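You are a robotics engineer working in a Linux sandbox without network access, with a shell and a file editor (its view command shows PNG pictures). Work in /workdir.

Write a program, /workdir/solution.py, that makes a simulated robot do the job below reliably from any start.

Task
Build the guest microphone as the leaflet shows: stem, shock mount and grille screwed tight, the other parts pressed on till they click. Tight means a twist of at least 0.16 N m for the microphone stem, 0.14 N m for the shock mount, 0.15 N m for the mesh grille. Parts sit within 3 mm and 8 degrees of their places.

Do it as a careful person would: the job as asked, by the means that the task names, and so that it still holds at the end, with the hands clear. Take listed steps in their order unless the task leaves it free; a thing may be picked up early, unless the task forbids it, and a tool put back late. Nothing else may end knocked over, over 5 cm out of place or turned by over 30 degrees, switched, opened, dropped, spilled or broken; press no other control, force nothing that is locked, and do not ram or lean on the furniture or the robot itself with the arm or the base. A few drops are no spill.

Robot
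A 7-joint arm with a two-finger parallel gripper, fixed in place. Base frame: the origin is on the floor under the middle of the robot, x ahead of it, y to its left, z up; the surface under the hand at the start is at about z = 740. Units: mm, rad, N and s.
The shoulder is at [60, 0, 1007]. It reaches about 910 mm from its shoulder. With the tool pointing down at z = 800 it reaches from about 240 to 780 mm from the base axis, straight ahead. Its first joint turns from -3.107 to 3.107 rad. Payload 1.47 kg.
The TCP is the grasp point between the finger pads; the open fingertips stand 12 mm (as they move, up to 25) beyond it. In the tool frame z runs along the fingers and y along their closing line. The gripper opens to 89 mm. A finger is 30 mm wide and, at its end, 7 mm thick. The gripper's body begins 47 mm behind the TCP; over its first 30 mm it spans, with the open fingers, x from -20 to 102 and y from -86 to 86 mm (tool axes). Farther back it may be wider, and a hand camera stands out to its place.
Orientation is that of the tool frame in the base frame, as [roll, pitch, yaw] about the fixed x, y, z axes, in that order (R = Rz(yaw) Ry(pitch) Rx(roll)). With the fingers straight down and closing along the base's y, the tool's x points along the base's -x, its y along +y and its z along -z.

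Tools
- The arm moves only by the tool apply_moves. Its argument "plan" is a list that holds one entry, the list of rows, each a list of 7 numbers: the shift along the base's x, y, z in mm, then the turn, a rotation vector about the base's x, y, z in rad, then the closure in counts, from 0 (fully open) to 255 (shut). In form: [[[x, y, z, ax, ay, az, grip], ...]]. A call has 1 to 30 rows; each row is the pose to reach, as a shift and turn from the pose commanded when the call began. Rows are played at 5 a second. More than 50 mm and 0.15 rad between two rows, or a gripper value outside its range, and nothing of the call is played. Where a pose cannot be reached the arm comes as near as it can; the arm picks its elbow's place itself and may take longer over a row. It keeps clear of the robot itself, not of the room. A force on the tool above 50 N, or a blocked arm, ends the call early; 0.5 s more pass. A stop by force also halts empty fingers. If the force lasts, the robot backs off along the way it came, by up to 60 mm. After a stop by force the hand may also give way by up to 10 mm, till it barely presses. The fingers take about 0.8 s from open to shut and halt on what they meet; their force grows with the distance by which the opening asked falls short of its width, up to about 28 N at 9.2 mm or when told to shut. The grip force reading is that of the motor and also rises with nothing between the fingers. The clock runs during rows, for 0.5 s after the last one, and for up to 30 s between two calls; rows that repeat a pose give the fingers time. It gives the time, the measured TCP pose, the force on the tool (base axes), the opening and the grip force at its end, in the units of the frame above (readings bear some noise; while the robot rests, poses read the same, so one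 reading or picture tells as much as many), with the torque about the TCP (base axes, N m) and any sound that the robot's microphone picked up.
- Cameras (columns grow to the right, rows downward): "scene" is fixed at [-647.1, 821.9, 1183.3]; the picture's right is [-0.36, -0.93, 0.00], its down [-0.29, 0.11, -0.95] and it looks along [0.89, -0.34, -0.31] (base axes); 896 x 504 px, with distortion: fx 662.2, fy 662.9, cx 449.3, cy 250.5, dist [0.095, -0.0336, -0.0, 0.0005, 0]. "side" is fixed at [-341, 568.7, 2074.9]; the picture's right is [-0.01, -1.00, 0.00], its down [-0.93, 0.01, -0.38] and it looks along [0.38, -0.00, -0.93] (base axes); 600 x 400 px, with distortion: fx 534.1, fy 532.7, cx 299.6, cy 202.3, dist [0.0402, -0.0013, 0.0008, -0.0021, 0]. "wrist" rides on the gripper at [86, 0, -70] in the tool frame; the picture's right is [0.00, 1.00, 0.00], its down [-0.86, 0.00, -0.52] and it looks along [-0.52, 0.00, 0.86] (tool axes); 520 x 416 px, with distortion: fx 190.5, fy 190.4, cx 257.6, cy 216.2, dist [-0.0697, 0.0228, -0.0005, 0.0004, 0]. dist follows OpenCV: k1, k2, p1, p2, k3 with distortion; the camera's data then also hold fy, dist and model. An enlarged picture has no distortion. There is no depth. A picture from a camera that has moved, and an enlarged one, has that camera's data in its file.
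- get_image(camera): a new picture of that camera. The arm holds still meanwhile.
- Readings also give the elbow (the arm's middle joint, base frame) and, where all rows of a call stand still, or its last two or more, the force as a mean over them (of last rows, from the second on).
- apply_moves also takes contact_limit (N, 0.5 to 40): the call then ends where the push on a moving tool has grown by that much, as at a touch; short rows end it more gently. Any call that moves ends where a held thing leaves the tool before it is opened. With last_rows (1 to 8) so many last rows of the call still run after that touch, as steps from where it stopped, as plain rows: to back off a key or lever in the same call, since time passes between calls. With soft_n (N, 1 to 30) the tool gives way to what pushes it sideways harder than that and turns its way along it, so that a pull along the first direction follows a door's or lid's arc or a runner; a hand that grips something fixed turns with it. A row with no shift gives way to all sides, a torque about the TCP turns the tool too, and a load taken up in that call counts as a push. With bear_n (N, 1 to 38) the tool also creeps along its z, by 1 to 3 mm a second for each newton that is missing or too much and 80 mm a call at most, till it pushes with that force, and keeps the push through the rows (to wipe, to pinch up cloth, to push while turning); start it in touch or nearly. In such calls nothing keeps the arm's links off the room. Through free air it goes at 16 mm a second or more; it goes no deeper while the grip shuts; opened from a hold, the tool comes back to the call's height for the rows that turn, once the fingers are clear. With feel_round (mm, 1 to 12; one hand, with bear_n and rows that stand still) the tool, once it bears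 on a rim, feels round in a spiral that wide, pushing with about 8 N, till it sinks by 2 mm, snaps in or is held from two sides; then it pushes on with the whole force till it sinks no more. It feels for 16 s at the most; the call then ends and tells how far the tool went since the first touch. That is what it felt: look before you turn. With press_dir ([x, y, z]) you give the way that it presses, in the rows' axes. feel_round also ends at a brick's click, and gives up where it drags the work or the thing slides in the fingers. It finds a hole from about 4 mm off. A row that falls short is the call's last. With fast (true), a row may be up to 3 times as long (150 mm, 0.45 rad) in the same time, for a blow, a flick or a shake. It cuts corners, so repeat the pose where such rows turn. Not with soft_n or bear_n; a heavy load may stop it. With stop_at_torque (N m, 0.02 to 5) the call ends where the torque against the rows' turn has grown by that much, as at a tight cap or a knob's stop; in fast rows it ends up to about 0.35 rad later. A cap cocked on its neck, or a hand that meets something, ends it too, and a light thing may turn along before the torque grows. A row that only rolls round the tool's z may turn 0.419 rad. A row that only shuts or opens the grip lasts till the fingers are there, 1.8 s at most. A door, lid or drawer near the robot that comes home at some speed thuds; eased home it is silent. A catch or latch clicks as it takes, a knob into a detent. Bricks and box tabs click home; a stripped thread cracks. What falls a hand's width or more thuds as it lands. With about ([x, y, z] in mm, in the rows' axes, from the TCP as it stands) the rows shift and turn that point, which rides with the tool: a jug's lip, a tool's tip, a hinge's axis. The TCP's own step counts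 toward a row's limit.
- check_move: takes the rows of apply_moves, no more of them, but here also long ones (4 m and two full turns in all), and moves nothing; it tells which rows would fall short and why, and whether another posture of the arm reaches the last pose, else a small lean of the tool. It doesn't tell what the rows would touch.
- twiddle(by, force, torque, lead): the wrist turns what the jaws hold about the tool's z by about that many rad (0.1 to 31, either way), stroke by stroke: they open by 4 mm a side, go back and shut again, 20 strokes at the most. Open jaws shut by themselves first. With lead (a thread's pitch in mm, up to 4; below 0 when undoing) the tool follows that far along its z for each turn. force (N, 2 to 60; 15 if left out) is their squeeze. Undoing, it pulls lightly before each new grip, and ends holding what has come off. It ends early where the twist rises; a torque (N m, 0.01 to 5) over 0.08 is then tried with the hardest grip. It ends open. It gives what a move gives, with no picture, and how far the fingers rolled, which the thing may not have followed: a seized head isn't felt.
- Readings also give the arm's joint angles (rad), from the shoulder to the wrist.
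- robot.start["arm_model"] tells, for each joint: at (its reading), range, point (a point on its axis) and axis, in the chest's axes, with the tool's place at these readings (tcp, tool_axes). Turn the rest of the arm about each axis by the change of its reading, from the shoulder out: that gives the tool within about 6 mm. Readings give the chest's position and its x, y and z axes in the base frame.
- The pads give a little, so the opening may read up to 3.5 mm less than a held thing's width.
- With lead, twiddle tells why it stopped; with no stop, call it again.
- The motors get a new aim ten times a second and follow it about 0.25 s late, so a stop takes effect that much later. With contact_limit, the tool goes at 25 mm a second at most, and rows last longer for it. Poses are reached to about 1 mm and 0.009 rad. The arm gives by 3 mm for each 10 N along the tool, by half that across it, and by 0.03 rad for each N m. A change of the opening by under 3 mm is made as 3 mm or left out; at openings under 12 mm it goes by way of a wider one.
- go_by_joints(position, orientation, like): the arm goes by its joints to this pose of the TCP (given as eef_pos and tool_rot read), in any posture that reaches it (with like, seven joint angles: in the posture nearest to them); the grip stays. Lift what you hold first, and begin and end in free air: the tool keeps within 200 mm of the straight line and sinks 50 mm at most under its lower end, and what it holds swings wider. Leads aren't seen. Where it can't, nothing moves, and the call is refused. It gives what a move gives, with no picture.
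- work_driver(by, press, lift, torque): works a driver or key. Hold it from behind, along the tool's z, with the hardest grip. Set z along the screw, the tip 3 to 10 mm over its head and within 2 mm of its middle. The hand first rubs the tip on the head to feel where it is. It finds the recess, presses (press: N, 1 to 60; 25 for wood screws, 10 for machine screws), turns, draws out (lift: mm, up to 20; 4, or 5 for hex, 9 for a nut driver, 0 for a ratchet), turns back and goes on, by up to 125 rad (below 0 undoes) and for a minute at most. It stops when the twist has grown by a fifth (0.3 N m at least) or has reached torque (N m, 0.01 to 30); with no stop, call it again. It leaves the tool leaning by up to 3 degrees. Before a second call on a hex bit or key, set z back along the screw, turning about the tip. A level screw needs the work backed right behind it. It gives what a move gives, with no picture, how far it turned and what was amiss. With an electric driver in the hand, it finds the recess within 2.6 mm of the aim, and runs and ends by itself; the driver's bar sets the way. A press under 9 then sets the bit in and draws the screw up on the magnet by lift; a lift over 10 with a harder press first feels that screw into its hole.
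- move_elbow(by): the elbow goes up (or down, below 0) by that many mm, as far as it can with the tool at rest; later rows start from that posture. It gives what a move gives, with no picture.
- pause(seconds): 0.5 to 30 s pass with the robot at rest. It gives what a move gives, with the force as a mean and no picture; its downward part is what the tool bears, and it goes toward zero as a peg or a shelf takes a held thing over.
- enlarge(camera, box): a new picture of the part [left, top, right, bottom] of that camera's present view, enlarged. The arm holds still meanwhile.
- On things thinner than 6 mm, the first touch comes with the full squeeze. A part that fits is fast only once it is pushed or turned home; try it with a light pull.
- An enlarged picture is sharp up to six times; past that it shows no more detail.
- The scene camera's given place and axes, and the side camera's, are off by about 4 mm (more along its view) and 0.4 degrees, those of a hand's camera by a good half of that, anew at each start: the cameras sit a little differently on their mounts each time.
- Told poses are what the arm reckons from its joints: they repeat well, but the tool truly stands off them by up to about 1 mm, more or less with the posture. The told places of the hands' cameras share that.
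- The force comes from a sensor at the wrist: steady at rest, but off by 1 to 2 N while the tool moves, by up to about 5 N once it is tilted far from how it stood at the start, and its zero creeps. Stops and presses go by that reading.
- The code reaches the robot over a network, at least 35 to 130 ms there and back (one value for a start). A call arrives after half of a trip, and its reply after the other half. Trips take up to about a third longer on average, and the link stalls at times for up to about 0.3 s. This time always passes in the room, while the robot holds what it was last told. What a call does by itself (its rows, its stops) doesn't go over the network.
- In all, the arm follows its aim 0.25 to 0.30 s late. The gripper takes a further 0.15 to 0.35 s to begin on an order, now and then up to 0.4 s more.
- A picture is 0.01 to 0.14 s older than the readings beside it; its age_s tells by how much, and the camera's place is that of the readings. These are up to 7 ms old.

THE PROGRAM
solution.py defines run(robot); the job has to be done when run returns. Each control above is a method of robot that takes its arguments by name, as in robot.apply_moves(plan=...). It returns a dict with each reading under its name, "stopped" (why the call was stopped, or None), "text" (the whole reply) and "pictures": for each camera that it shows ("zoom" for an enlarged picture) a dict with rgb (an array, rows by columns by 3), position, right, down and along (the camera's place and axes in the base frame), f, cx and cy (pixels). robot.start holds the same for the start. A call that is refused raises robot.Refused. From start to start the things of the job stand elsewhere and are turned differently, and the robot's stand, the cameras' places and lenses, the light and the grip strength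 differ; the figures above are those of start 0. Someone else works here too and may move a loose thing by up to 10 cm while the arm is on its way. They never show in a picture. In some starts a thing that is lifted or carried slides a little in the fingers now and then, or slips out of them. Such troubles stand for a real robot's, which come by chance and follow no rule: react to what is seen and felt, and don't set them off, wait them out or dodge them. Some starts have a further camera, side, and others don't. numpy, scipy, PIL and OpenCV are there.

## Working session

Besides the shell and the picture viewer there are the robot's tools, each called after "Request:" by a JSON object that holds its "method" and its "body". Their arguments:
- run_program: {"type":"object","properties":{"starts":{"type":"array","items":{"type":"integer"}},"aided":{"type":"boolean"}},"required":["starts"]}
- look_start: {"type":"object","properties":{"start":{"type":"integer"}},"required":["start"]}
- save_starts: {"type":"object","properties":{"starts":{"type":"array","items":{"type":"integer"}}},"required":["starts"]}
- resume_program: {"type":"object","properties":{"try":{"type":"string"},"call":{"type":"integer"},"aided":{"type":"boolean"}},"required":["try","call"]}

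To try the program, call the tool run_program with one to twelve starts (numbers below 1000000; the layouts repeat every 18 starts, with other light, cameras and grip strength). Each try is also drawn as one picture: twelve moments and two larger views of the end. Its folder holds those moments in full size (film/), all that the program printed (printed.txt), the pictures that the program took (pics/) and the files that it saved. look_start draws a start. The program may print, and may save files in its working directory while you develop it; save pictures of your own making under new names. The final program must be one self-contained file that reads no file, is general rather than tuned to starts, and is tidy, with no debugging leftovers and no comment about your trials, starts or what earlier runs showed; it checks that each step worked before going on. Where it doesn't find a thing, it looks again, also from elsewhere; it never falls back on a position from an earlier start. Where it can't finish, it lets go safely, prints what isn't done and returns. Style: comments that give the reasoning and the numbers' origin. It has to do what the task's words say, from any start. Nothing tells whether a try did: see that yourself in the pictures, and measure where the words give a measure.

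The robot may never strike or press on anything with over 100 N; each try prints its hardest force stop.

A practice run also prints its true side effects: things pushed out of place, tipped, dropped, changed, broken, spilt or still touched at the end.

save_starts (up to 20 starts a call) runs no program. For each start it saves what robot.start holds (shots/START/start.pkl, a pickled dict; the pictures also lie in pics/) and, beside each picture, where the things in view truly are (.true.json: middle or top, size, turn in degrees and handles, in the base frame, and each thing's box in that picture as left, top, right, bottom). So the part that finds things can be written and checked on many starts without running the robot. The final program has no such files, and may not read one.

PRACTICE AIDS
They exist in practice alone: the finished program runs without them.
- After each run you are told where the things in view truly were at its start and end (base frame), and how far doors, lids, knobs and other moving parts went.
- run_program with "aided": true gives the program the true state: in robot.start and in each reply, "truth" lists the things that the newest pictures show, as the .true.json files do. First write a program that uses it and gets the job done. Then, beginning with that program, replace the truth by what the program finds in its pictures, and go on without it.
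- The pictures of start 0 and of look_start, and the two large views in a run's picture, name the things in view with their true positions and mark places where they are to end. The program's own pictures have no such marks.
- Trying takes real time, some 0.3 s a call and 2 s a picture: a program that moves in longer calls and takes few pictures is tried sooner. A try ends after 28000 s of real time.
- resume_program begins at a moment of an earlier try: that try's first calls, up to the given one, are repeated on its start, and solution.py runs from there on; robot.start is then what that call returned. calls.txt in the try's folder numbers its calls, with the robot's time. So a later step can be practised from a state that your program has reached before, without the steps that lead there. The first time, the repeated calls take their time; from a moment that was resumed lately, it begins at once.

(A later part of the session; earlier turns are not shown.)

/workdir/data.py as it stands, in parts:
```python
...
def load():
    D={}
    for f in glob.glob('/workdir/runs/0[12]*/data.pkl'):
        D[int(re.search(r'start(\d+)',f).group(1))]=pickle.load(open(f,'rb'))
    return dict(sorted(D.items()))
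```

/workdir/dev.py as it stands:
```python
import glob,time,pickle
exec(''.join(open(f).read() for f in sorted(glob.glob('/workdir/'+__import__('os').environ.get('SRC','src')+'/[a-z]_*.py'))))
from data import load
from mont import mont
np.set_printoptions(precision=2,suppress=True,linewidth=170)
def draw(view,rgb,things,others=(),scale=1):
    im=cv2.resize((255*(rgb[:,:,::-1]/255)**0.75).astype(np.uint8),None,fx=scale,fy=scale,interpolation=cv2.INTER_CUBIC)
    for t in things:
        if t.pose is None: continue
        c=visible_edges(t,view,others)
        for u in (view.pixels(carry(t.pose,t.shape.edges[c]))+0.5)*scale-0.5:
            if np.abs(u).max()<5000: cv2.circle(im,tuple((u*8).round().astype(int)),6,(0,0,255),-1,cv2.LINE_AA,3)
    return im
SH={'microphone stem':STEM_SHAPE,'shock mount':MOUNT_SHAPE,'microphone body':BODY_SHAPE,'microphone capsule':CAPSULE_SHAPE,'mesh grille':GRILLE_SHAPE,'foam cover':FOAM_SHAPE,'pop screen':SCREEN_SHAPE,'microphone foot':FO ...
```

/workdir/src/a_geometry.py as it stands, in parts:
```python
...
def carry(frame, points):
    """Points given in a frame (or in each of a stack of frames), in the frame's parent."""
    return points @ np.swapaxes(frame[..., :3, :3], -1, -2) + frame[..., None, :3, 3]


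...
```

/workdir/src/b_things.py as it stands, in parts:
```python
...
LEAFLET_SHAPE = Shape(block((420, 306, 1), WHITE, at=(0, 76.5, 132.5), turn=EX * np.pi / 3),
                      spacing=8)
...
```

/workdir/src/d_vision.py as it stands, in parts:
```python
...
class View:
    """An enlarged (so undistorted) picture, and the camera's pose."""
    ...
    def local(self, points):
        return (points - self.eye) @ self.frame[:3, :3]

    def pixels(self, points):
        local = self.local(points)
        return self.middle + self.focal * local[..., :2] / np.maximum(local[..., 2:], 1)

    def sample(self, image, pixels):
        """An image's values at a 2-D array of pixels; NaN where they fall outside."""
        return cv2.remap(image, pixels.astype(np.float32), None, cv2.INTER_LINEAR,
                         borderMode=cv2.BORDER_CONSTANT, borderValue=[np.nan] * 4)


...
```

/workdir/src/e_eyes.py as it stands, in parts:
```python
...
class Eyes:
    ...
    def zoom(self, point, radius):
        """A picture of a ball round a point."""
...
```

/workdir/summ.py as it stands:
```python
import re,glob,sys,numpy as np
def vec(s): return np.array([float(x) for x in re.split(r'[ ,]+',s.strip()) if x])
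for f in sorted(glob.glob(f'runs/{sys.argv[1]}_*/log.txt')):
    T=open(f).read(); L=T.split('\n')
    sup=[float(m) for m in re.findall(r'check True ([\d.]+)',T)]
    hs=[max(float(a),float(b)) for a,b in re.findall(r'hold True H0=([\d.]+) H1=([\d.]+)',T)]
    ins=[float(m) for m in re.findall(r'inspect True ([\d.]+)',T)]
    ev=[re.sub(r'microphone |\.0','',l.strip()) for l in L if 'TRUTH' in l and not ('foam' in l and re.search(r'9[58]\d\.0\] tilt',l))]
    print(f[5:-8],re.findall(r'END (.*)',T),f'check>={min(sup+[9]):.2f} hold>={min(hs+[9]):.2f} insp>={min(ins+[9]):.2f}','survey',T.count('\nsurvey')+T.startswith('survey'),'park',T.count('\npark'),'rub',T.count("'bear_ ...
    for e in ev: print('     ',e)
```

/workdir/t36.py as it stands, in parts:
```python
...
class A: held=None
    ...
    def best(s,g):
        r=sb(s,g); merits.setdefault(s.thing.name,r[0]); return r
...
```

```bash
cd /workdir && python summ.py 065 2>&1 | tail -40; grep -n "spot\|SETBACK\|^survey" runs/065_start131/log.txt | head -50 | cut -c1-200
```

```text
065_start126 ['calls=438 real=803 cpu=74'] check>=0.39 hold>=0.51 insp>=1.02 survey 1 park 0 rub 0 spiral 0 cramped 0 false 7 thud 0 slants ['65', '0', '65', '0', '0', '0', '30']
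065_start127 ['calls=439 real=838 cpu=87'] check>=0.37 hold>=0.56 insp>=0.96 survey 1 park 0 rub 0 spiral 0 cramped 0 false 7 thud 0 slants ['65', '30', '65', '0', '0', '0', '20']
065_start128 ['calls=462 real=818 cpu=83'] check>=0.46 hold>=0.55 insp>=0.96 survey 1 park 0 rub 1 spiral 1 cramped 0 false 9 thud 0 slants ['65', '0', '65', '0', '0', '0', '30']
      TRUTH foam cover [254, 541, 978] -> [255, 541, 970] tilt 5 at #418
065_start129 ['calls=401 real=737 cpu=70'] check>=0.42 hold>=0.61 insp>=0.93 survey 1 park 0 rub 0 spiral 0 cramped 0 false 8 thud 0 slants ['65', '0', '65', '0', '0', '0', '0']
065_start130 ['calls=499 real=950 cpu=128'] check>=0.31 hold>=0.47 insp>=0.89 survey 3 park 1 rub 1 spiral 1 cramped 0 false 10 thud 0 slants ['90', '65', '0', '65', '0', '0', '0', '10']
      TRUTH foam cover [291, -10, 773] -> [284, -104, 769] tilt 0 at #307
065_start131 ['calls=493 real=861 cpu=103'] check>=0.39 hold>=0.56 insp>=0.80 survey 2 park 1 rub 0 spiral 0 cramped 0 false 9 thud 0 slants ['90', '78', '0', '78', '0', '0', '0', '10']
065_start132 ['calls=449 real=885 cpu=75'] check>=0.42 hold>=0.56 insp>=1.01 survey 1 park 0 rub 1 spiral 1 cramped 0 false 8 thud 0 slants ['65', '0', '65', '0', '0', '0', '20']
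2:survey  cpu=1
8:  spot 1.19 0.00 microphone foot c=[305.8 490.5 763. ] tilt=0.0 err=[-2.2 -0.5  0. ] true tilt=0 yaw=-45.5/-45.0
9:  spot 1.29 1.19 leaflet c=[492.5 670.1 872.8] tilt=0.0
10:  spot 0.50 1.29 pop screen None
11:  spot 1.17 0.50 foam cover c=[344.5 192.1 769.6] tilt=9.5 err=[-1.5  0.1 -3.4] true tilt=9
12:  spot 1.04 1.17 microphone body c=[412.5 339.8 765.9] tilt=89.8 err=[-1.5 -0.2 -1.1] true tilt=90
13:  spot 1.04 1.04 microphone capsule c=[306.3 358.3 754.5] tilt=4.5 err=[-1.7 -0.7 -2.5] true tilt=0
14:  spot 1.17 1.04 shock mount c=[261.5 686.3 757.4] tilt=0.9 err=[-0.5 -0.7 -4.6] true tilt=0
15:  spot 0.97 1.17 mesh grille c=[525.9 428.5 762.1] tilt=0.6 err=[-2.1 -0.5 -0.9] true tilt=0
16:  spot 1.02 0.97 microphone stem c=[184.7 540.9 755.2] tilt=94.8 err=[-1.3 -1.1 -3.8] true tilt=96
17:SETBACK in survey: the pop screen is not in sight
18:SETBACK in advance: the pop screen is not in sight
23:survey  cpu=22
28:  spot 1.20 1.21 microphone foot c=[305.8 490.5 763. ] tilt=0.0 err=[-2.2 -0.5  0. ] true tilt=0 yaw=-45.5/-45.0
29:  spot 0.86 1.20 pop screen c=[143.5 666.2 856.2] tilt=0.4 err=[-1.5 -1.8 -0.8] true tilt=0 yaw=-44.8/-45.0
30:  spot 1.28 1.08 foam cover c=[344.5 192.1 769.6] tilt=9.5 err=[-1.5  0.1 -3.4] true tilt=9
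31:  spot 1.00 1.00 microphone body c=[412.5 339.8 765.9] tilt=89.8 err=[-1.5 -0.2 -1.1] true tilt=90
32:  spot 1.01 1.01 microphone capsule c=[306.3 358.3 754.5] tilt=4.5 err=[-1.7 -0.7 -2.5] true tilt=0
33:  spot 1.20 1.20 shock mount c=[261.5 686.3 757.4] tilt=0.9 err=[-0.5 -0.7 -4.6] true tilt=0
34:  spot 0.90 0.89 mesh grille c=[525.9 428.5 762.1] tilt=0.6 err=[-2.1 -0.5 -0.9] true tilt=0
35:  spot 1.04 1.03 microphone stem c=[184.7 540.9 755.2] tilt=94.8 err=[-1.3 -1.1 -3.8] true tilt=96
43:  spot 1.16 1.16 microphone foot c=[306.9 490.6 763. ] tilt=0.0 err=[-1.1 -0.4  0. ] true tilt=0 yaw=-45.1/-45.0
44:  spot 1.32 1.16 leaflet c=[500.  669.1 872.8] tilt=0.0
45:  spot 1.01 1.32 pop screen c=[144.7 668.6 858.2] tilt=0.4 err=[-0.3  0.6  1.2] true tilt=0 yaw=-45.1/-45.0
46:  spot 1.04 1.01 foam cover c=[345.1 188.6 770.8] tilt=4.6 err=[-0.9 -3.4 -2.2] true tilt=9
47:  spot 0.98 1.04 microphone body c=[414.7 340.5 771.9] tilt=94.4 err=[0.7 0.5 4.9] true tilt=90
48:  spot 1.07 0.98 microphone capsule c=[308.2 358.9 757.9] tilt=6.4 err=[ 0.2 -0.1  0.9] true tilt=0
49:  spot 1.24 1.07 shock mount c=[263.1 687.2 763.2] tilt=1.5 err=[1.1 0.2 1.2] true tilt=0
50:  spot 0.91 1.24 mesh grille c=[527.9 429.8 765.8] tilt=0.5 err=[-0.1  0.8  2.8] true tilt=0
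51:  spot 1.08 0.91 microphone stem c=[186.4 541.8 760.5] tilt=95.3 err=[ 0.4 -0.2  1.5] true tilt=96
455:SETBACK in press: it is not to be seen on its place
456:SETBACK in advance: it is not to be seen on its place
```

```bash
cd /workdir && ./lg.sh 065_start130 "^insert" 45 | cut -c1-230; echo ------; grep -n "SETBACK" runs/065_start132/log.txt; cat lg.sh ev.sh
```

```text
insert stem cpu=51
 #80 t=156.2 n=28 [103.41 -139.47 32.02 -0.9 -1.45 -0.64 255 ] -> [446.1, 260.4, 850.3] w=29.5 F=[-1.1, -0.5, -0.3] Mz=0.19 
 hold True H0=0.65 H1=0.68 pic 81 moved [-0.35 0.21 -0.4 0.03 -0.29 0.06] stem c=[455.6 245.9 855.7] tilt=0.1 err=[-0.4 0.9 5.7] true tilt=1 tool err [4.8 -0.2 -3.2]
 check True 0.72 pic 83 foot c=[465.8 279.7 763 ] tilt=0.0 err=[0.8 -0.3 0 ] true tilt=0 yaw=-90.2/-90.0
 check True 0.78 pic 81 foot c=[465.4 279.6 763 ] tilt=0.0 err=[0.4 -0.4 0 ] true tilt=0 yaw=-90.2/-90.0
 #84 t=159.2 n=2 [9.75 5.86 -33.73 0 0 -0.01 255 ] {'contact_limit': 6} -> [456.9, 266.1, 815.9] w=29.5 F=[-1.0, -0.1, -0.4] Mz=0.15 
 hold True H0=0.67 H1=0.68 pic 85 moved [-0.07 0.27 -0.16 0.04 -0.3 0.08] stem c=[466 251.2 821.2] tilt=0.7 err=[0 0.2 4.2] true tilt=1 tool err [3.8 -0.2 -2 ]
 check False 0.00 pic 85 foot c=[465.4 279.6 763 ] tilt=0.0 err=[0.4 -0.4 0 ] true tilt=0 yaw=-90.2/-90.0
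 #87 t=160.8 n=1 [-0.77 0.31 -8.42 -0.01 0 0 255 ] {'contact_limit': 6} -> [455.7, 266.6, 807.5] w=29.5 F=[-1.1, 0.1, -0.2] Mz=0.15 
 #88 t=162.1 n=3 [0.43 -0.19 -0.02 0 0 0 255 ] -> [455.7, 266.6, 807.6] w=29.5 F=[-1.2, 0.3, -0.5] Mz=0.15 
 #89 t=163.9 n=13 [0.43 -0.19 -18.12 0 0 0 255 ] {'contact_limit': 3.5} -> [455.5, 267.1, 802.2] w=29.5 F=[-1.9, 0.3, 1.3] Mz=0.2 stopped in row 6: TOUCH
 #90 t=166.0 n=7 [0 0 0 0 0 0 255.] {'bear_n': 4, 'soft_n': 1} -> [455.5, 267.1, 802.2] w=29.5 F=[-1.1, 0.5, 1.7] Mz=0.17 
 #91 t=167.5 n=10 [0 0 3 0 0 0 255.] {'contact_limit': 2.0} -> [455.5, 267.1, 802.2] w=29.5 F=[-1.4, 0.1, 0.8] Mz=0.19 stopped in row 5: TOUCH
 #92 t=173.6 n=7 [0 0 0 0 0 0 255.] {'bear_n': 8, 'feel_round': 4} -> [455.7, 267.3, 801.9] w=29.5 F=[-1.2, 0.0, 1.2] Mz=0.24 stopped in row 7: it sank and bears again, or is held from two s
 #93 t=174.9 n=10 [0 0 6 0 0 0 255.] {'contact_limit': 4.0} -> [455.7, 267.3, 801.9] w=29.5 F=[-1.9, 0.2, 0.2] Mz=0.2 stopped in row 4: TOUCH
SETBACK in insert: it did not go on
SETBACK in advance: it did not go on
back_off cpu=53
 #94 t=176.2 n=4 [-0.06 -0.01 6 0 0 0 255 ] {'contact_limit': 6} -> [456.0, 267.1, 801.9] w=29.5 F=[-1.1, 0.0, 0.8] Mz=0.16 stopped in row 3: TOUCH
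 #95 t=177.4 n=1 [0 0 0 0 0 0 136.1] -> [456.0, 267.1, 801.9] w=41.2 F=[-0.9, -0.2, 1.5] Mz=0.15 
 #96 t=179.8 n=3 [-21.94 34.7 18.42 0 0 0 136.1 ] {'contact_limit': 10} -> [433.4, 302.1, 820.2] w=41.2 F=[-1.1, -0.3, 1.2] Mz=0.17 
advance stem cpu=53
inspect stem cpu=53
 #98 t=185.2 n=22 [30.45 -70.78 92.74 1.12 0.33 -0.49 136.1 ] -> [464.1, 230.5, 912.4] w=41.2 F=[-0.2, -0.2, 0.3] Mz=-0.01 
 #101 t=187.6 n=7 [51.19 95.18 7.29 0 0 0.52 136.1 ] -> [515.4, 326.6, 920.7] w=41.2 F=[-0.4, -0.3, -0.1] Mz=-0.01 
 #104 t=191.8 n=16 [-163.64 -45.29 -29.83 -0.14 -0.48 1.54 136.1 ] -> [351.2, 281.2, 890.3] w=41.2 F=[-0.5, 0.2, -0.2] Mz=-0.01 
 on_seat True [0.28 0 0.64 0.64 0.64 0.64 0.25 0.2 0.21 0.25 0.27 0.26]
 inspect True 1.12 stem c=[466.1 251.4 803.2] tilt=0.2 err=[1.1 -0.6 0.2] true tilt=0
screw stem cpu=55
 #106 t=194.0 n=1 [0 0 0 0 0 0 134.66] -> [351.6, 281.2, 890.5] w=41.2 F=[-0.6, 0.3, -0.1] Mz=-0.02 
 #108 t=197.0 n=11 [114.37 -29.63 -23.64 -0.02 0.47 -0.9 134.66] -> [466.5, 251.3, 866.9] w=41.2 F=[-0.5, -0.3, 0.5] Mz=0.0 
 check True 0.72 pic 109 stem c=[466.2 251.2 803.2] tilt=0.1 err=[1.2 -0.8 0.2] true tilt=0
 #110 t=200.7 n=4 [-0.28 -0.07 -70.04 0 0 0 134.66] {'contact_limit': 3.5} -> [465.7, 251.2, 796.4] w=41.2 F=[-0.3, -0.3, 0.1] Mz=0.0 
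 #111 t=201.6 n=1 [0 0 0 0 0 0 140.39] -> [465.7, 251.0, 796.7] w=41.2 F=[-0.1, -0.3, 0.1] Mz=0.0 
 #112 t=203.8 n=8 [0 0 0 0 0 2.9 140.39] -> [466.0, 251.2, 796.9] w=41.2 F=[0.0, -0.1, 0.1] Mz=-0.01 
 #113 t=204.8 n=2 [0 0 0 0 0 0.78 140.39] -> [465.7, 251.2, 796.6] w=41.2 F=[-0.7, -0.1, 0.2] Mz=0.0 
 #114 t=206.1 n=3 [0 0 -0.18 0 0 0 140.39] -> [465.8, 251.2, 796.9] w=41.2 F=[-0.3, 0.0, 0.6] Mz=0.0 
 #115 t=207.3 n=1 [0 0 0 0 0 0 255.] -> [465.7, 252.0, 797.6] w=29.5 F=[-0.7, 2.1, 1.0] Mz=0.0 
 #116 t=209.9 n=8 [0 0 -0.58 0 0 -2.9 255 ] {'stop_at_torque': 0.08} -> [465.0, 252.1, 797.0] w=29.5 F=[-3.2, 1.9, 3.5] Mz=0.02 
 #117 t=212.0 n=7 [0 0 -0.52 0 0 -2.62 255 ] {'stop_at_torque': 0.08} -> [465.4, 252.6, 796.3] w=29.5 F=[-2.3, 3.5, 2.4] Mz=0.02 
 #118 t=212.8 n=1 [0 0 -0.04 0 0 -0.2 255 ] {'stop_at_torque': 0.08} -> [465.5, 252.5, 796.2] w=29.5 F=[-2.1, 3.5, 2.5] Mz=0.02 
 #119 t=214.5 n=1 [0 0 0 0 0 0 140.39] -> [465.5, 252.4, 796.2] w=40.0 F=[-0.1, -0.2, 0.2] Mz=-0.01 
 #120 t=216.7 n=8 [0 0 0 0 0 2.9 140.39] -> [466.3, 251.2, 795.2] w=40.0 F=[-0.2, 0.0, 0.2] Mz=0.0 
 #121 t=218.7 n=7 [0 0 0 0 0 2.7 140.39] -> [466.5, 251.3, 796.1] w=40.0 F=[0.1, -0.1, 0.1] Mz=0.0 
 #122 t=220.0 n=3 [-0.8 -0.1 -0.82 0.01 0 0 140.39] -> [464.8, 251.1, 794.7] w=40.0 F=[-0.7, 0.3, 0.4] Mz=0.0 
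------
339:SETBACK in insert: it did not go on
340:SETBACK in advance: it did not go on
417:SETBACK in pick: the pads no longer feel it
418:SETBACK in advance: the pads no longer feel it
#!/bin/bash
# lg.sh run start-pattern nlines [occurrence]
awk -v p="$2" -v n="$3" -v o="${4:-1}" '$0~p{c++; if(c==o) f=1} f{print; if(++k>=n) exit}' /workdir/runs/$1/log.txt | sed -E 's/ q=\[[^]]*\]//; s/ +/ /g; s/; the commanded.*//; s/the force on the tool changed by as much as was asked/TOUCH/; s/\[ /[/g; s/\. / /g; s/-0 /0 /g; s/microphone //g' | cut -c1-${W:-190}
#!/bin/bash
# ev.sh run before after
grep -n -B${2:-6} -A${3:-2} "SETBACK in \(pick\|insert\|screw\|press\|park\|inspect\|survey\)" /workdir/runs/$1/log.txt | grep -v "SETBACK in advance" | sed -E 's/ q=\[[^]]*\]//; s/ +/ /g; s/; the commanded.*//; s/the force on the tool changed by as much as was asked/TOUCH/; s/\[ /[/g; s/\. / /g; s/-0 /0 /g; s/microphone //g; s/contact_limit/cl/' | cut -c1-${W:-190}
```

```bash
cd /workdir && ./ev.sh 065_start132 9 16
```

```text
330- check True 0.65 pic 303 body c=[220.9 508 889.5] tilt=0.0 err=[-1.1 1 -0.5] true tilt=0
331- check True 0.50 pic 303 capsule c=[221.4 507.8 940 ] tilt=0.0 err=[-0.6 0.8 0 ] true tilt=0
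332- #305 t=491.0 n=1 [-0.77 -0.19 -9 0 0.01 0 255 ] {'cl': 6} -> [222.1, 507.3, 991.5] w=42.2 F=[0.5, 0.1, -0.1] Mz=-0.02 
333- #306 t=492.3 n=3 [-0.57 -0.09 -0.4 -0.01 0 0 255 ] -> [221.5, 507.5, 991.4] w=42.2 F=[0.7, 0.0, -0.1] Mz=-0.02 
334- #307 t=496.3 n=25 [0.03 -0.29 -36.3 0 -0.01 0 255 ] {'cl': 3.5} -> [221.5, 507.1, 968.8] w=42.2 F=[1.0, 0.1, 0.7] Mz=-0.02 stopped in row 17: TOUCH
335- #308 t=498.3 n=7 [0 0 0 0 0 0 255.] {'bear_n': 4, 'soft_n': 1} -> [221.6, 507.2, 968.7] w=42.2 F=[0.7, -0.2, 3.0] Mz=-0.02 
336- #309 t=500.8 n=10 [0 0 3 0 0 0 255.] {'cl': 2.0} -> [221.5, 507.1, 968.8] w=42.2 F=[0.7, 0.4, 0.3] Mz=-0.02 stopped in row 9: TOUCH
337- #310 t=518.0 n=7 [0 0 0 0 0 0 255.] {'bear_n': 8, 'feel_round': 4} -> [222.9, 505.7, 968.8] w=42.2 F=[-7.5, 0.2, 9.1] Mz=-0.05 
338- #311 t=520.6 n=10 [0 0 6 0 0 0 255.] {'cl': 4.0} -> [222.7, 505.5, 968.9] w=42.2 F=[-1.1, 0.2, 0.2] Mz=-0.03 stopped in row 10: TOUCH
339:SETBACK in insert: it did not go on
341-back_off cpu=65
342- #312 t=522.2 n=5 [-0.01 0 6 0 0 0 255 ] {'cl': 6} -> [224.0, 505.7, 975.5] w=42.2 F=[0.4, 0.3, -0.1] Mz=-0.02 
343- #313 t=524.1 n=2 [-1.34 -0.22 33.4 0 0 0 255 ] {'cl': 8} -> [222.1, 505.1, 1008.8] w=42.2 F=[0.6, 0.1, 0.2] Mz=-0.02 
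344-advance mesh grille cpu=65
345-insert mesh grille cpu=65
346- #315 t=525.6 n=3 [-9.19 -6.24 24.3 0 0 0.01 255 ] -> [213.0, 499.0, 1032.7] w=42.2 F=[0.6, -0.1, -0.2] Mz=-0.02 
347- hold True H0=0.48 H1=0.65 pic 316 moved [0.16 0.27 6.03 0 0.2 0 ] mesh grille c=[212.8 499.4 1012.1] tilt=0.4 err=[-0.2 1.4 0.1] true tilt=0 tool err [-1.1 -0.8 -0.1]
348- check True 0.62 pic 318 foot c=[204.2 527 763 ] tilt=0.0 err=[1.2 1 0 ] true tilt=0 yaw=-46.9/-47.0
349- check True 0.73 pic 316 shock mount c=[223 506 846.] tilt=0.0 err=[0 1 -0.] true tilt=0
350- check True 0.69 pic 316 body c=[222.2 506.1 889.5] tilt=0.0 err=[-0.8 1.1 -0.5] true tilt=0
351- check True 0.70 pic 316 capsule c=[222.5 506.1 940 ] tilt=0.0 err=[-0.5 1.1 0 ] true tilt=0
352- #319 t=528.2 n=2 [9.85 6.7 -26.58 0 0.01 -0.01 255 ] {'cl': 6} -> [222.6, 506.4, 1006.0] w=42.2 F=[0.6, 0.1, -0.2] Mz=-0.03 
353- hold True H0=0.65 H1=0.65 pic 320 moved [0.18 -0.09 0.15 0.01 0.07 0 ] mesh grille c=[222.4 506.7 985.2] tilt=0.3 err=[-0.6 0.7 -0.8] true tilt=1 tool err [-0.9 0 0.8]
354- check True 0.72 pic 320 shock mount c=[222.4 506.6 846 ] tilt=0.0 err=[-0.6 1.6 0 ] true tilt=0
355- check True 0.67 pic 320 body c=[222 506.3 889.5] tilt=0.0 err=[-1 1.3 -0.5] true tilt=0
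--
408- #372 t=616.4 n=1 [0 0 0 0 0 0 42.98] -> [247.4, 214.6, 890.3] w=74.5 F=[0.4, -0.1, 0.4] Mz=-0.02 
409- #374 t=617.9 n=4 [82.03 38.19 -23.67 -0.01 0 0.09 42.98] -> [329.7, 252.8, 866.3] w=74.5 F=[0.6, 0.0, 0.4] Mz=0.0 
410- approach slant=0 lean=1 hold=[0 0 51.23]
411- check True 0.47 pic 375 foam cover c=[328.8 251.9 774.1] tilt=0.7 err=[-0.2 1.9 -0.9] true tilt=0
412- #376 t=619.3 n=3 [-0.6 0.06 -9.67 0 0 0 42.98] -> [328.5, 253.5, 857.2] w=74.5 F=[0.5, 0.0, 0.5] Mz=-0.01 
413- #377 t=622.1 n=3 [0.43 -1.26 -54.56 0 0 0 42.98] {'cl': 3.5} -> [328.9, 251.9, 802.2] w=74.5 F=[0.3, -0.1, 0.6] Mz=0.0 
414- #378 t=623.3 n=3 [0.01 0.27 -5.56 0 0 0 42.98] {'cl': 3.5} -> [329.2, 251.8, 796.8] w=74.5 F=[0.6, -0.1, 0.4] Mz=-0.01 
415- #379 t=624.5 n=1 [0 0 0 0 0 0 111.74] -> [329.2, 251.9, 797.3] w=50.9 F=[0.5, 0.1, 2.1] Mz=-0.02 
416- #380 t=627.1 n=4 [0 0 6 0 0 0 111.74] {'cl': 6} -> [328.9, 251.8, 803.3] w=50.9 F=[0.0, -0.3, 1.4] Mz=-0.02 stopped in row 4: the held thing left the tool
417:SETBACK in pick: the pads no longer feel it
419-back_off cpu=68
420- #381 t=628.5 n=4 [0 0 6 0 0 0 111.74] {'cl': 6} -> [328.6, 251.7, 808.8] w=50.9 F=[0.4, 0.1, 0.3] Mz=-0.02 
421- #382 t=630.5 n=2 [0.3 0.1 34.5 0 0 0 111.74] {'cl': 8} -> [329.0, 251.9, 843.5] w=50.9 F=[0.4, 0.0, 0.2] Mz=-0.01 
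422- hold True H0=0.54 H1=0.63 pic 383 moved [-0.38 -0.09 5.64 0.01 -0.79 -0.01] foam cover c=[329 252 814.6] tilt=1.3 err=[0 2 -0.4] true tilt=0 tool err [2 0.2 0.4]
423-advance foam cover cpu=68
424-insert foam cover cpu=68
425- #385 t=634.4 n=14 [-95.88 260.01 227.03 0.02 0.01 0.47 111.74] -> [233.3, 512.3, 1070.8] w=50.9 F=[0.5, -0.2, 0.3] Mz=-0.01 
426- hold True H0=0.55 H1=0.64 pic 386 moved [0.42 0.17 0.36 0 -0.01 0 ] foam cover c=[232.7 513.2 1041.6] tilt=0.3 err=[-1.3 2.2 0.6] true tilt=1 tool err [2.5 0.1 -0.5]
427- check True 0.73 pic 388 foot c=[202.5 527.2 763 ] tilt=0.0 err=[-0.5 1.2 0 ] true tilt=0 yaw=-47.4/-47.0
428- check True 0.59 pic 386 body c=[221.4 508.6 889.5] tilt=0.0 err=[-0.6 3.6 -0.5] true tilt=0
429- check False 0.00 pic 386 capsule c=[221.4 508.6 940 ] tilt=0.0 err=[-0.6 3.6 0 ] true tilt=0
430- check True 0.52 pic 386 mesh grille c=[222.1 506.3 944.5] tilt=0.0 err=[0.1 1.3 -0.5] true tilt=0
431- #389 t=637.2 n=2 [-10.72 -7.01 -32.92 0.01 0 -0.01 111.74] {'cl': 6} -> [222.8, 504.7, 1037.9] w=50.9 F=[0.5, -0.1, 0.6] Mz=-0.01 
432- hold True H0=0.52 H1=0.56 pic 390 moved [0.14 0.23 0.13 0 -0.03 0 ] foam cover c=[222.2 506 1008.5] tilt=0.3 err=[-0.8 2 -0.5] true tilt=2 tool err [2.1 0.4 0.5]
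433- check True 0.67 pic 390 body c=[221.7 507.6 889.5] tilt=0.0 err=[-0.3 2.6 -0.5] true tilt=0
```

```bash
cd /workdir && ls runs/065_start126/pics | head -20; ls runs | awk -F_ '{print $1}' | uniq | tail -8; ls *.png v 2>/dev/null | head -50
```

```text
000_scene.json
000_scene.png
000_side.json
000_side.png
000_wrist.json
000_wrist.png
004_zoom.json
004_zoom.png
005_zoom.json
005_zoom.png
008_zoom.json
008_zoom.png
009_zoom.json
009_zoom.png
012_zoom.json
012_zoom.png
013_zoom.json
013_zoom.png
017_zoom.json
017_zoom.png
055
056
060
061
062
063
064
065
v:
a.jpg
a.png
b.png
m.jpg
m1.png
s1.png
w1.png
w2.png
```

```bash
cd /workdir && cat > t42.py <<'E'
from t36 import *
def rd(f):
    j=json.load(open(f[:-4]+'.json')); j['rgb']=cv2.imread(f)[:,:,::-1]; return j
tiles={}
for d in sorted(glob.glob('runs/06[2-5]*')):
    s=int(d.split('start')[1])%18
    if s in tiles: continue
    R=pickle.load(open(sorted(glob.glob(d+'/o/*_room.pkl'))[0],'rb'))
    P=R['poses'].get('leaflet')
    if P is None: continue
    F=P@LEAFLET_SHAPE.lofts[0].frame
    u,v=np.meshgrid(np.linspace(-215,215,430),np.linspace(158,-158,316))
    pts=carry(F,np.c_[u.ravel(),v.ravel(),np.ones(u.size)]).reshape(316,430,3)
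    acc=np.zeros((316,430,3),np.float32); best=np.zeros((316,430))
    for f in sorted(glob.glob(d+'/pics/*zoom.png'))[:8]:
        j=rd(f); V=View(j); im=V.sample(j['rgb'].astype(np.float32),V.pixels(pts))
        q=np.where(np.isfinite(im).all(2)&(V.local(pts)[...,2]>10),1/V.local(pts)[...,2],0)
        m=q>best; acc[m]=im[m]; best[m]=q[m]
    tiles[s]=acc[:,:,::-1].astype(np.uint8)
ks=sorted(tiles); print(ks)
T=[tiles[k] for k in ks]+[np.zeros((316,430,3),np.uint8)]*(20-len(ks))
cv2.imwrite('v/leaf.jpg',np.vstack([np.hstack(T[i:i+4]) for i in range(0,20,4)]))
E
python t42.py
```

```text
[0, 1, 2, 3, 4, 5, 6, 7, 8, 9, 10, 11, 12, 13, 14, 15, 16, 17]
```

View /workdir/v/leaf.jpg

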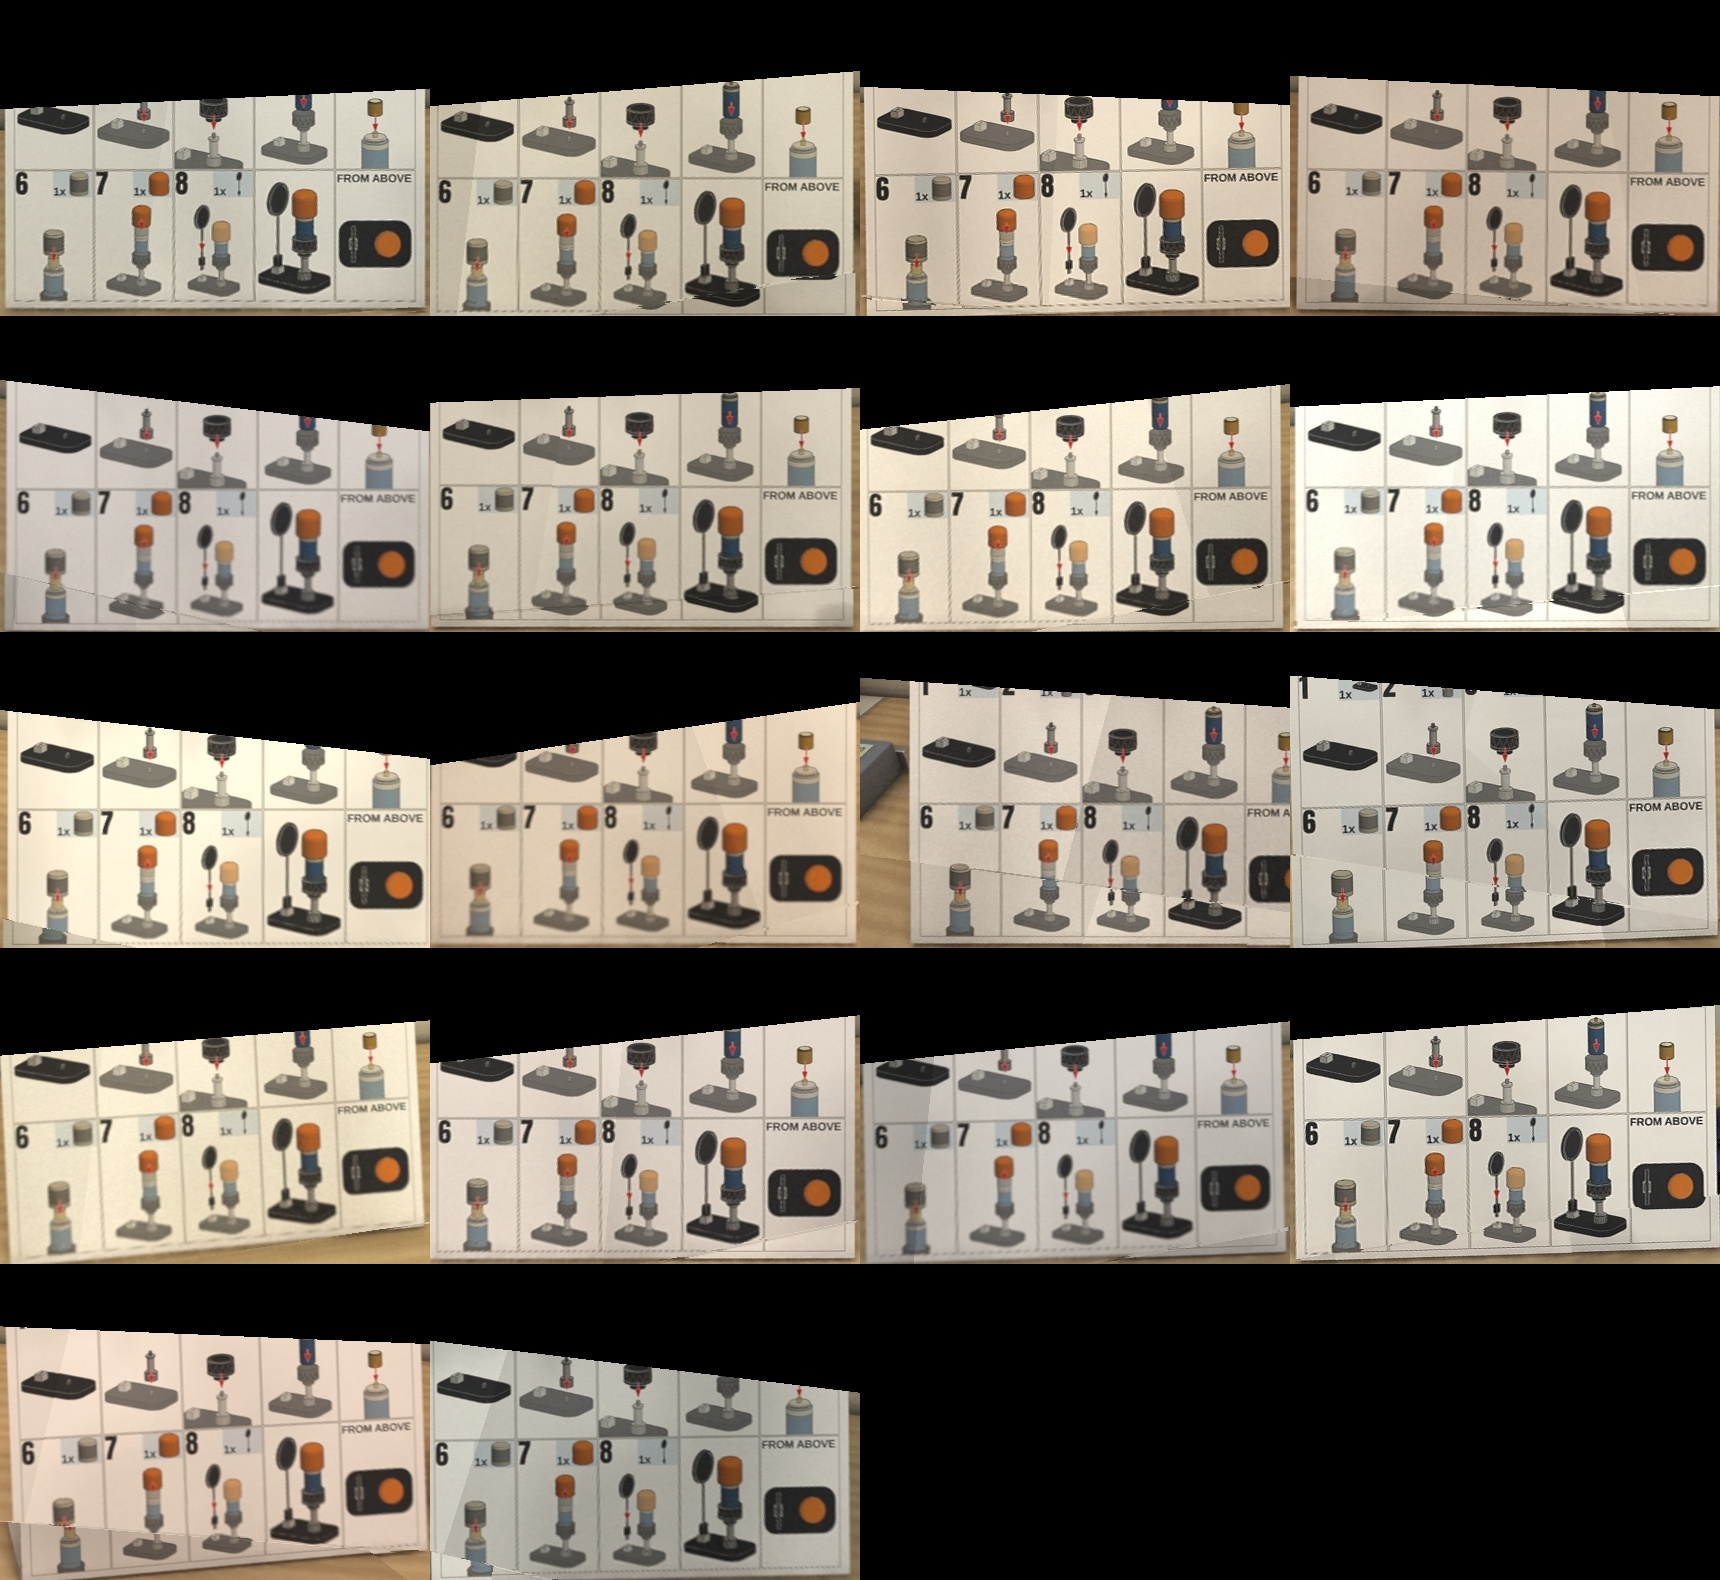

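Request:
{"method": "run_program", "body": {"starts": [133,134,135,136,137,138,139], "aided": true}}

```text
start 133: the program ran to its end; ended at 762 s after 482 calls; force stops 0; side effects: none; picture: runs/066_start133/film.png
truly, at the start (base frame, mm): microphone stem middle [54.0, 640.0, 759.0], turned -18.0 degrees; shock mount middle [138.0, 675.0, 768.0], turned -45.0 degrees; microphone body middle [126.0, 432.0, 767.0], turned -24.0 degrees; microphone capsule middle [322.0, 463.0, 757.0], turned 2.0 degrees; mesh grille middle [446.0, 374.0, 769.0], turned 105.0 degrees; foam cover middle [303.0, 350.0, 775.0], turned -60.0 degrees; pop screen middle [74.0, 739.0, 857.0], turned -45.0 degrees; microphone foot middle [237.0, 562.0, 763.0], turned -45.0 degrees; green work board middle [209.0, 534.0, 751.0], turned -45.0 degrees
truly, at the end (base frame, mm): microphone stem middle [258.0, 541.0, 799.0], turned 172.0 degrees; shock mount middle [258.0, 541.0, 846.0], turned -46.0 degrees; microphone body middle [258.0, 541.0, 890.0], turned -72.0 degrees; microphone capsule middle [258.0, 541.0, 940.0], turned -1.0 degrees; mesh grille middle [258.0, 541.0, 945.0], turned 135.0 degrees; foam cover middle [258.0, 541.0, 954.0], turned -48.0 degrees; pop screen middle [207.0, 597.0, 876.0], turned -47.0 degrees; microphone foot middle [239.0, 562.0, 763.0], turned -48.0 degrees; green work board middle [209.0, 534.0, 751.0], turned -45.0 degrees; guest microphone leaflet middle [416.0, 772.0, 873.0], turned -51.0 degrees
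microphone capsule: it is no longer where it was
The microphone is built.

start 134: the program ran to its end; ended at 642 s after 416 calls; force stops 0; side effects: none; picture: runs/066_start134/film.png
truly, at the start (base frame, mm): microphone stem middle [115.0, 496.0, 759.0], turned -102.0 degrees; shock mount middle [185.0, 664.0, 768.0], turned 77.0 degrees; microphone body middle [231.0, 288.0, 767.0], turned 93.0 degrees; microphone capsule middle [194.0, 329.0, 757.0], turned -86.0 degrees; mesh grille middle [425.0, 409.0, 769.0], turned -110.0 degrees; foam cover middle [334.0, 217.0, 775.0], turned 41.0 degrees; pop screen middle [74.0, 668.0, 857.0], turned -45.0 degrees; microphone foot middle [237.0, 491.0, 763.0], turned -45.0 degrees; green work board middle [209.0, 463.0, 751.0], turned -45.0 degrees; guest microphone leaflet middle [467.0, 710.0, 873.0], turned -32.0 degrees
truly, at the end (base frame, mm): microphone stem middle [258.0, 470.0, 799.0], turned 16.0 degrees; shock mount middle [258.0, 470.0, 846.0], turned 80.0 degrees; microphone body middle [258.0, 470.0, 890.0], turned -55.0 degrees; microphone capsule middle [258.0, 470.0, 940.0], turned -81.0 degrees; mesh grille middle [258.0, 470.0, 945.0], turned -83.0 degrees; foam cover middle [258.0, 470.0, 954.0], turned 62.0 degrees; pop screen middle [205.0, 524.0, 876.0], turned -45.0 degrees; microphone foot middle [238.0, 490.0, 763.0], turned -46.0 degrees; green work board middle [209.0, 463.0, 751.0], turned -45.0 degrees; guest microphone leaflet middle [467.0, 710.0, 873.0], turned -32.0 degrees
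The microphone is built.

start 135: the program ran to its end; ended at 791 s after 489 calls; force stops 0; side effects: none; picture: runs/066_start135/film.png
truly, at the start (base frame, mm): microphone stem middle [163.0, 629.0, 759.0], turned 32.0 degrees; shock mount middle [229.0, 709.0, 766.0], turned 174.0 degrees; microphone body middle [324.0, 396.0, 767.0], turned 15.0 degrees; microphone capsule middle [232.0, 294.0, 751.0], turned -44.0 degrees; mesh grille middle [494.0, 392.0, 769.0], turned 177.0 degrees; foam cover middle [350.0, 223.0, 775.0], turned 102.0 degrees; pop screen middle [110.0, 704.0, 857.0], turned -45.0 degrees; microphone foot middle [272.0, 527.0, 763.0], turned -45.0 degrees; green work board middle [244.0, 499.0, 751.0], turned -45.0 degrees
truly, at the end (base frame, mm): microphone stem middle [293.0, 507.0, 799.0], turned -169.0 degrees; shock mount middle [293.0, 507.0, 846.0], turned 119.0 degrees; microphone body middle [293.0, 507.0, 890.0], turned -150.0 degrees; microphone capsule middle [293.0, 507.0, 940.0], turned -171.0 degrees; mesh grille middle [293.0, 507.0, 945.0], turned -137.0 degrees; foam cover middle [293.0, 507.0, 954.0], turned 120.0 degrees; pop screen middle [240.0, 561.0, 876.0], turned -44.0 degrees; microphone foot middle [273.0, 527.0, 763.0], turned -45.0 degrees; green work board middle [244.0, 498.0, 751.0], turned -45.0 degrees; guest microphone leaflet middle [517.0, 729.0, 873.0], turned -62.0 degrees
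The microphone is built.

start 136: the program ran to its end; ended at 1051 s after 667 calls; force stops 0; side effects: none; picture: runs/066_start136/film.png
truly, at the start (base frame, mm): microphone stem middle [97.0, 563.0, 759.0], turned 114.0 degrees; shock mount middle [-9.0, 609.0, 768.0], turned -39.0 degrees; microphone body middle [392.0, 436.0, 767.0], turned -5.0 degrees; microphone capsule middle [123.0, 417.0, 757.0], turned 109.0 degrees; mesh grille middle [461.0, 264.0, 763.0], turned -180.0 degrees; foam cover middle [277.0, 229.0, 775.0], turned -56.0 degrees; pop screen middle [74.0, 668.0, 857.0], turned -45.0 degrees; green work board middle [209.0, 463.0, 751.0], turned -45.0 degrees
truly, at the end (base frame, mm): microphone stem middle [257.0, 471.0, 799.0], turned -50.0 degrees; shock mount middle [257.0, 471.0, 846.0], turned -76.0 degrees; microphone body middle [257.0, 471.0, 890.0], turned -27.0 degrees; microphone capsule middle [257.0, 471.0, 940.0], turned 97.0 degrees; mesh grille middle [257.0, 471.0, 945.0], turned -147.0 degrees; foam cover middle [257.0, 471.0, 954.0], turned -152.0 degrees; pop screen middle [204.0, 526.0, 876.0], turned -45.0 degrees; microphone foot middle [237.0, 491.0, 763.0], turned -46.0 degrees; green work board middle [209.0, 463.0, 751.0], turned -45.0 degrees; guest microphone leaflet middle [383.0, 700.0, 873.0], turned -37.0 degrees
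foam cover: the fingers closed to 44 mm instead of on it
foam cover: it is not to be seen on its place
foam cover: it is not to be seen on its place
The microphone is built.

start 137: the program ran to its end; ended at 629 s after 411 calls; force stops 0; side effects: none; picture: runs/066_start137/film.png
truly, at the start (base frame, mm): microphone stem middle [366.0, 98.0, 759.0], turned 115.0 degrees; shock mount middle [325.0, 308.0, 768.0], turned 18.0 degrees; microphone body middle [438.0, -56.0, 767.0], turned -46.0 degrees; microphone capsule middle [302.0, 102.0, 757.0], turned 140.0 degrees; mesh grille middle [528.0, -114.0, 769.0], turned -18.0 degrees; foam cover middle [400.0, -174.0, 775.0], turned 100.0 degrees; pop screen middle [475.0, 320.0, 857.0], turned -90.0 degrees; green work board middle [425.0, 80.0, 751.0], turned -90.0 degrees; microphone foot middle [465.0, 80.0, 763.0], turned -90.0 degrees
truly, at the end (base frame, mm): microphone stem middle [463.0, 52.0, 799.0], turned -39.0 degrees; shock mount middle [463.0, 52.0, 846.0], turned -25.0 degrees; microphone body middle [463.0, 52.0, 890.0], turned 113.0 degrees; microphone capsule middle [463.0, 52.0, 940.0], turned 96.0 degrees; mesh grille middle [463.0, 52.0, 945.0], turned 21.0 degrees; foam cover middle [463.0, 52.0, 954.0], turned 124.0 degrees; pop screen middle [464.0, 128.0, 876.0], turned -91.0 degrees; microphone foot middle [464.0, 80.0, 763.0], turned -90.0 degrees; green work board middle [425.0, 80.0, 751.0], turned -90.0 degrees; guest microphone leaflet middle [711.0, 100.0, 873.0], turned -79.0 degrees
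The microphone is built.

start 138: the program ran to its end; ended at 650 s after 427 calls; force stops 0; side effects: none; picture: runs/066_start138/film.png
truly, at the start (base frame, mm): microphone stem middle [89.0, 588.0, 759.0], turned 74.0 degrees; shock mount middle [192.0, 658.0, 768.0], turned 91.0 degrees; microphone body middle [309.0, 368.0, 767.0], turned 144.0 degrees; microphone capsule middle [173.0, 440.0, 757.0], turned -60.0 degrees; mesh grille middle [450.0, 334.0, 769.0], turned 7.0 degrees; foam cover middle [354.0, 281.0, 775.0], turned -67.0 degrees; pop screen middle [110.0, 704.0, 857.0], turned -45.0 degrees; microphone foot middle [272.0, 527.0, 763.0], turned -45.0 degrees; green work board middle [244.0, 499.0, 751.0], turned -45.0 degrees
truly, at the end (base frame, mm): microphone stem middle [292.0, 506.0, 799.0], turned 178.0 degrees; shock mount middle [292.0, 506.0, 846.0], turned 93.0 degrees; microphone body middle [292.0, 506.0, 890.0], turned -48.0 degrees; microphone capsule middle [292.0, 506.0, 940.0], turned -74.0 degrees; mesh grille middle [292.0, 506.0, 945.0], turned 43.0 degrees; foam cover middle [292.0, 506.0, 954.0], turned -67.0 degrees; pop screen middle [239.0, 561.0, 876.0], turned -45.0 degrees; microphone foot middle [273.0, 526.0, 763.0], turned -45.0 degrees; green work board middle [244.0, 498.0, 751.0], turned -45.0 degrees; guest microphone leaflet middle [521.0, 726.0, 873.0], turned -47.0 degrees
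The microphone is built.

start 139: the program ran to its end; ended at 676 s after 421 calls; force stops 0; side effects: none; picture: runs/066_start139/film.png
truly, at the start (base frame, mm): microphone stem middle [78.0, 511.0, 759.0], turned 78.0 degrees; shock mount middle [125.0, 675.0, 768.0], turned -60.0 degrees; microphone body middle [305.0, 390.0, 767.0], turned -25.0 degrees; microphone capsule middle [303.0, 465.0, 757.0], turned -47.0 degrees; mesh grille middle [233.0, 235.0, 767.0], turned 120.0 degrees; foam cover middle [441.0, 424.0, 774.0], turned -128.0 degrees; pop screen middle [39.0, 704.0, 857.0], turned -45.0 degrees
truly, at the end (base frame, mm): microphone stem middle [221.0, 507.0, 799.0], turned 7.0 degrees; shock mount middle [221.0, 507.0, 846.0], turned -59.0 degrees; microphone body middle [221.0, 507.0, 890.0], turned -10.0 degrees; microphone capsule middle [221.0, 507.0, 940.0], turned -36.0 degrees; mesh grille middle [221.0, 507.0, 945.0], turned 151.0 degrees; foam cover middle [221.0, 507.0, 954.0], turned -107.0 degrees; pop screen middle [168.0, 561.0, 876.0], turned -46.0 degrees; microphone foot middle [201.0, 527.0, 763.0], turned -46.0 degrees; green work board middle [173.0, 499.0, 751.0], turned -45.0 degrees; guest microphone leaflet middle [380.0, 784.0, 873.0], turned -57.0 degrees
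The microphone is built.
```

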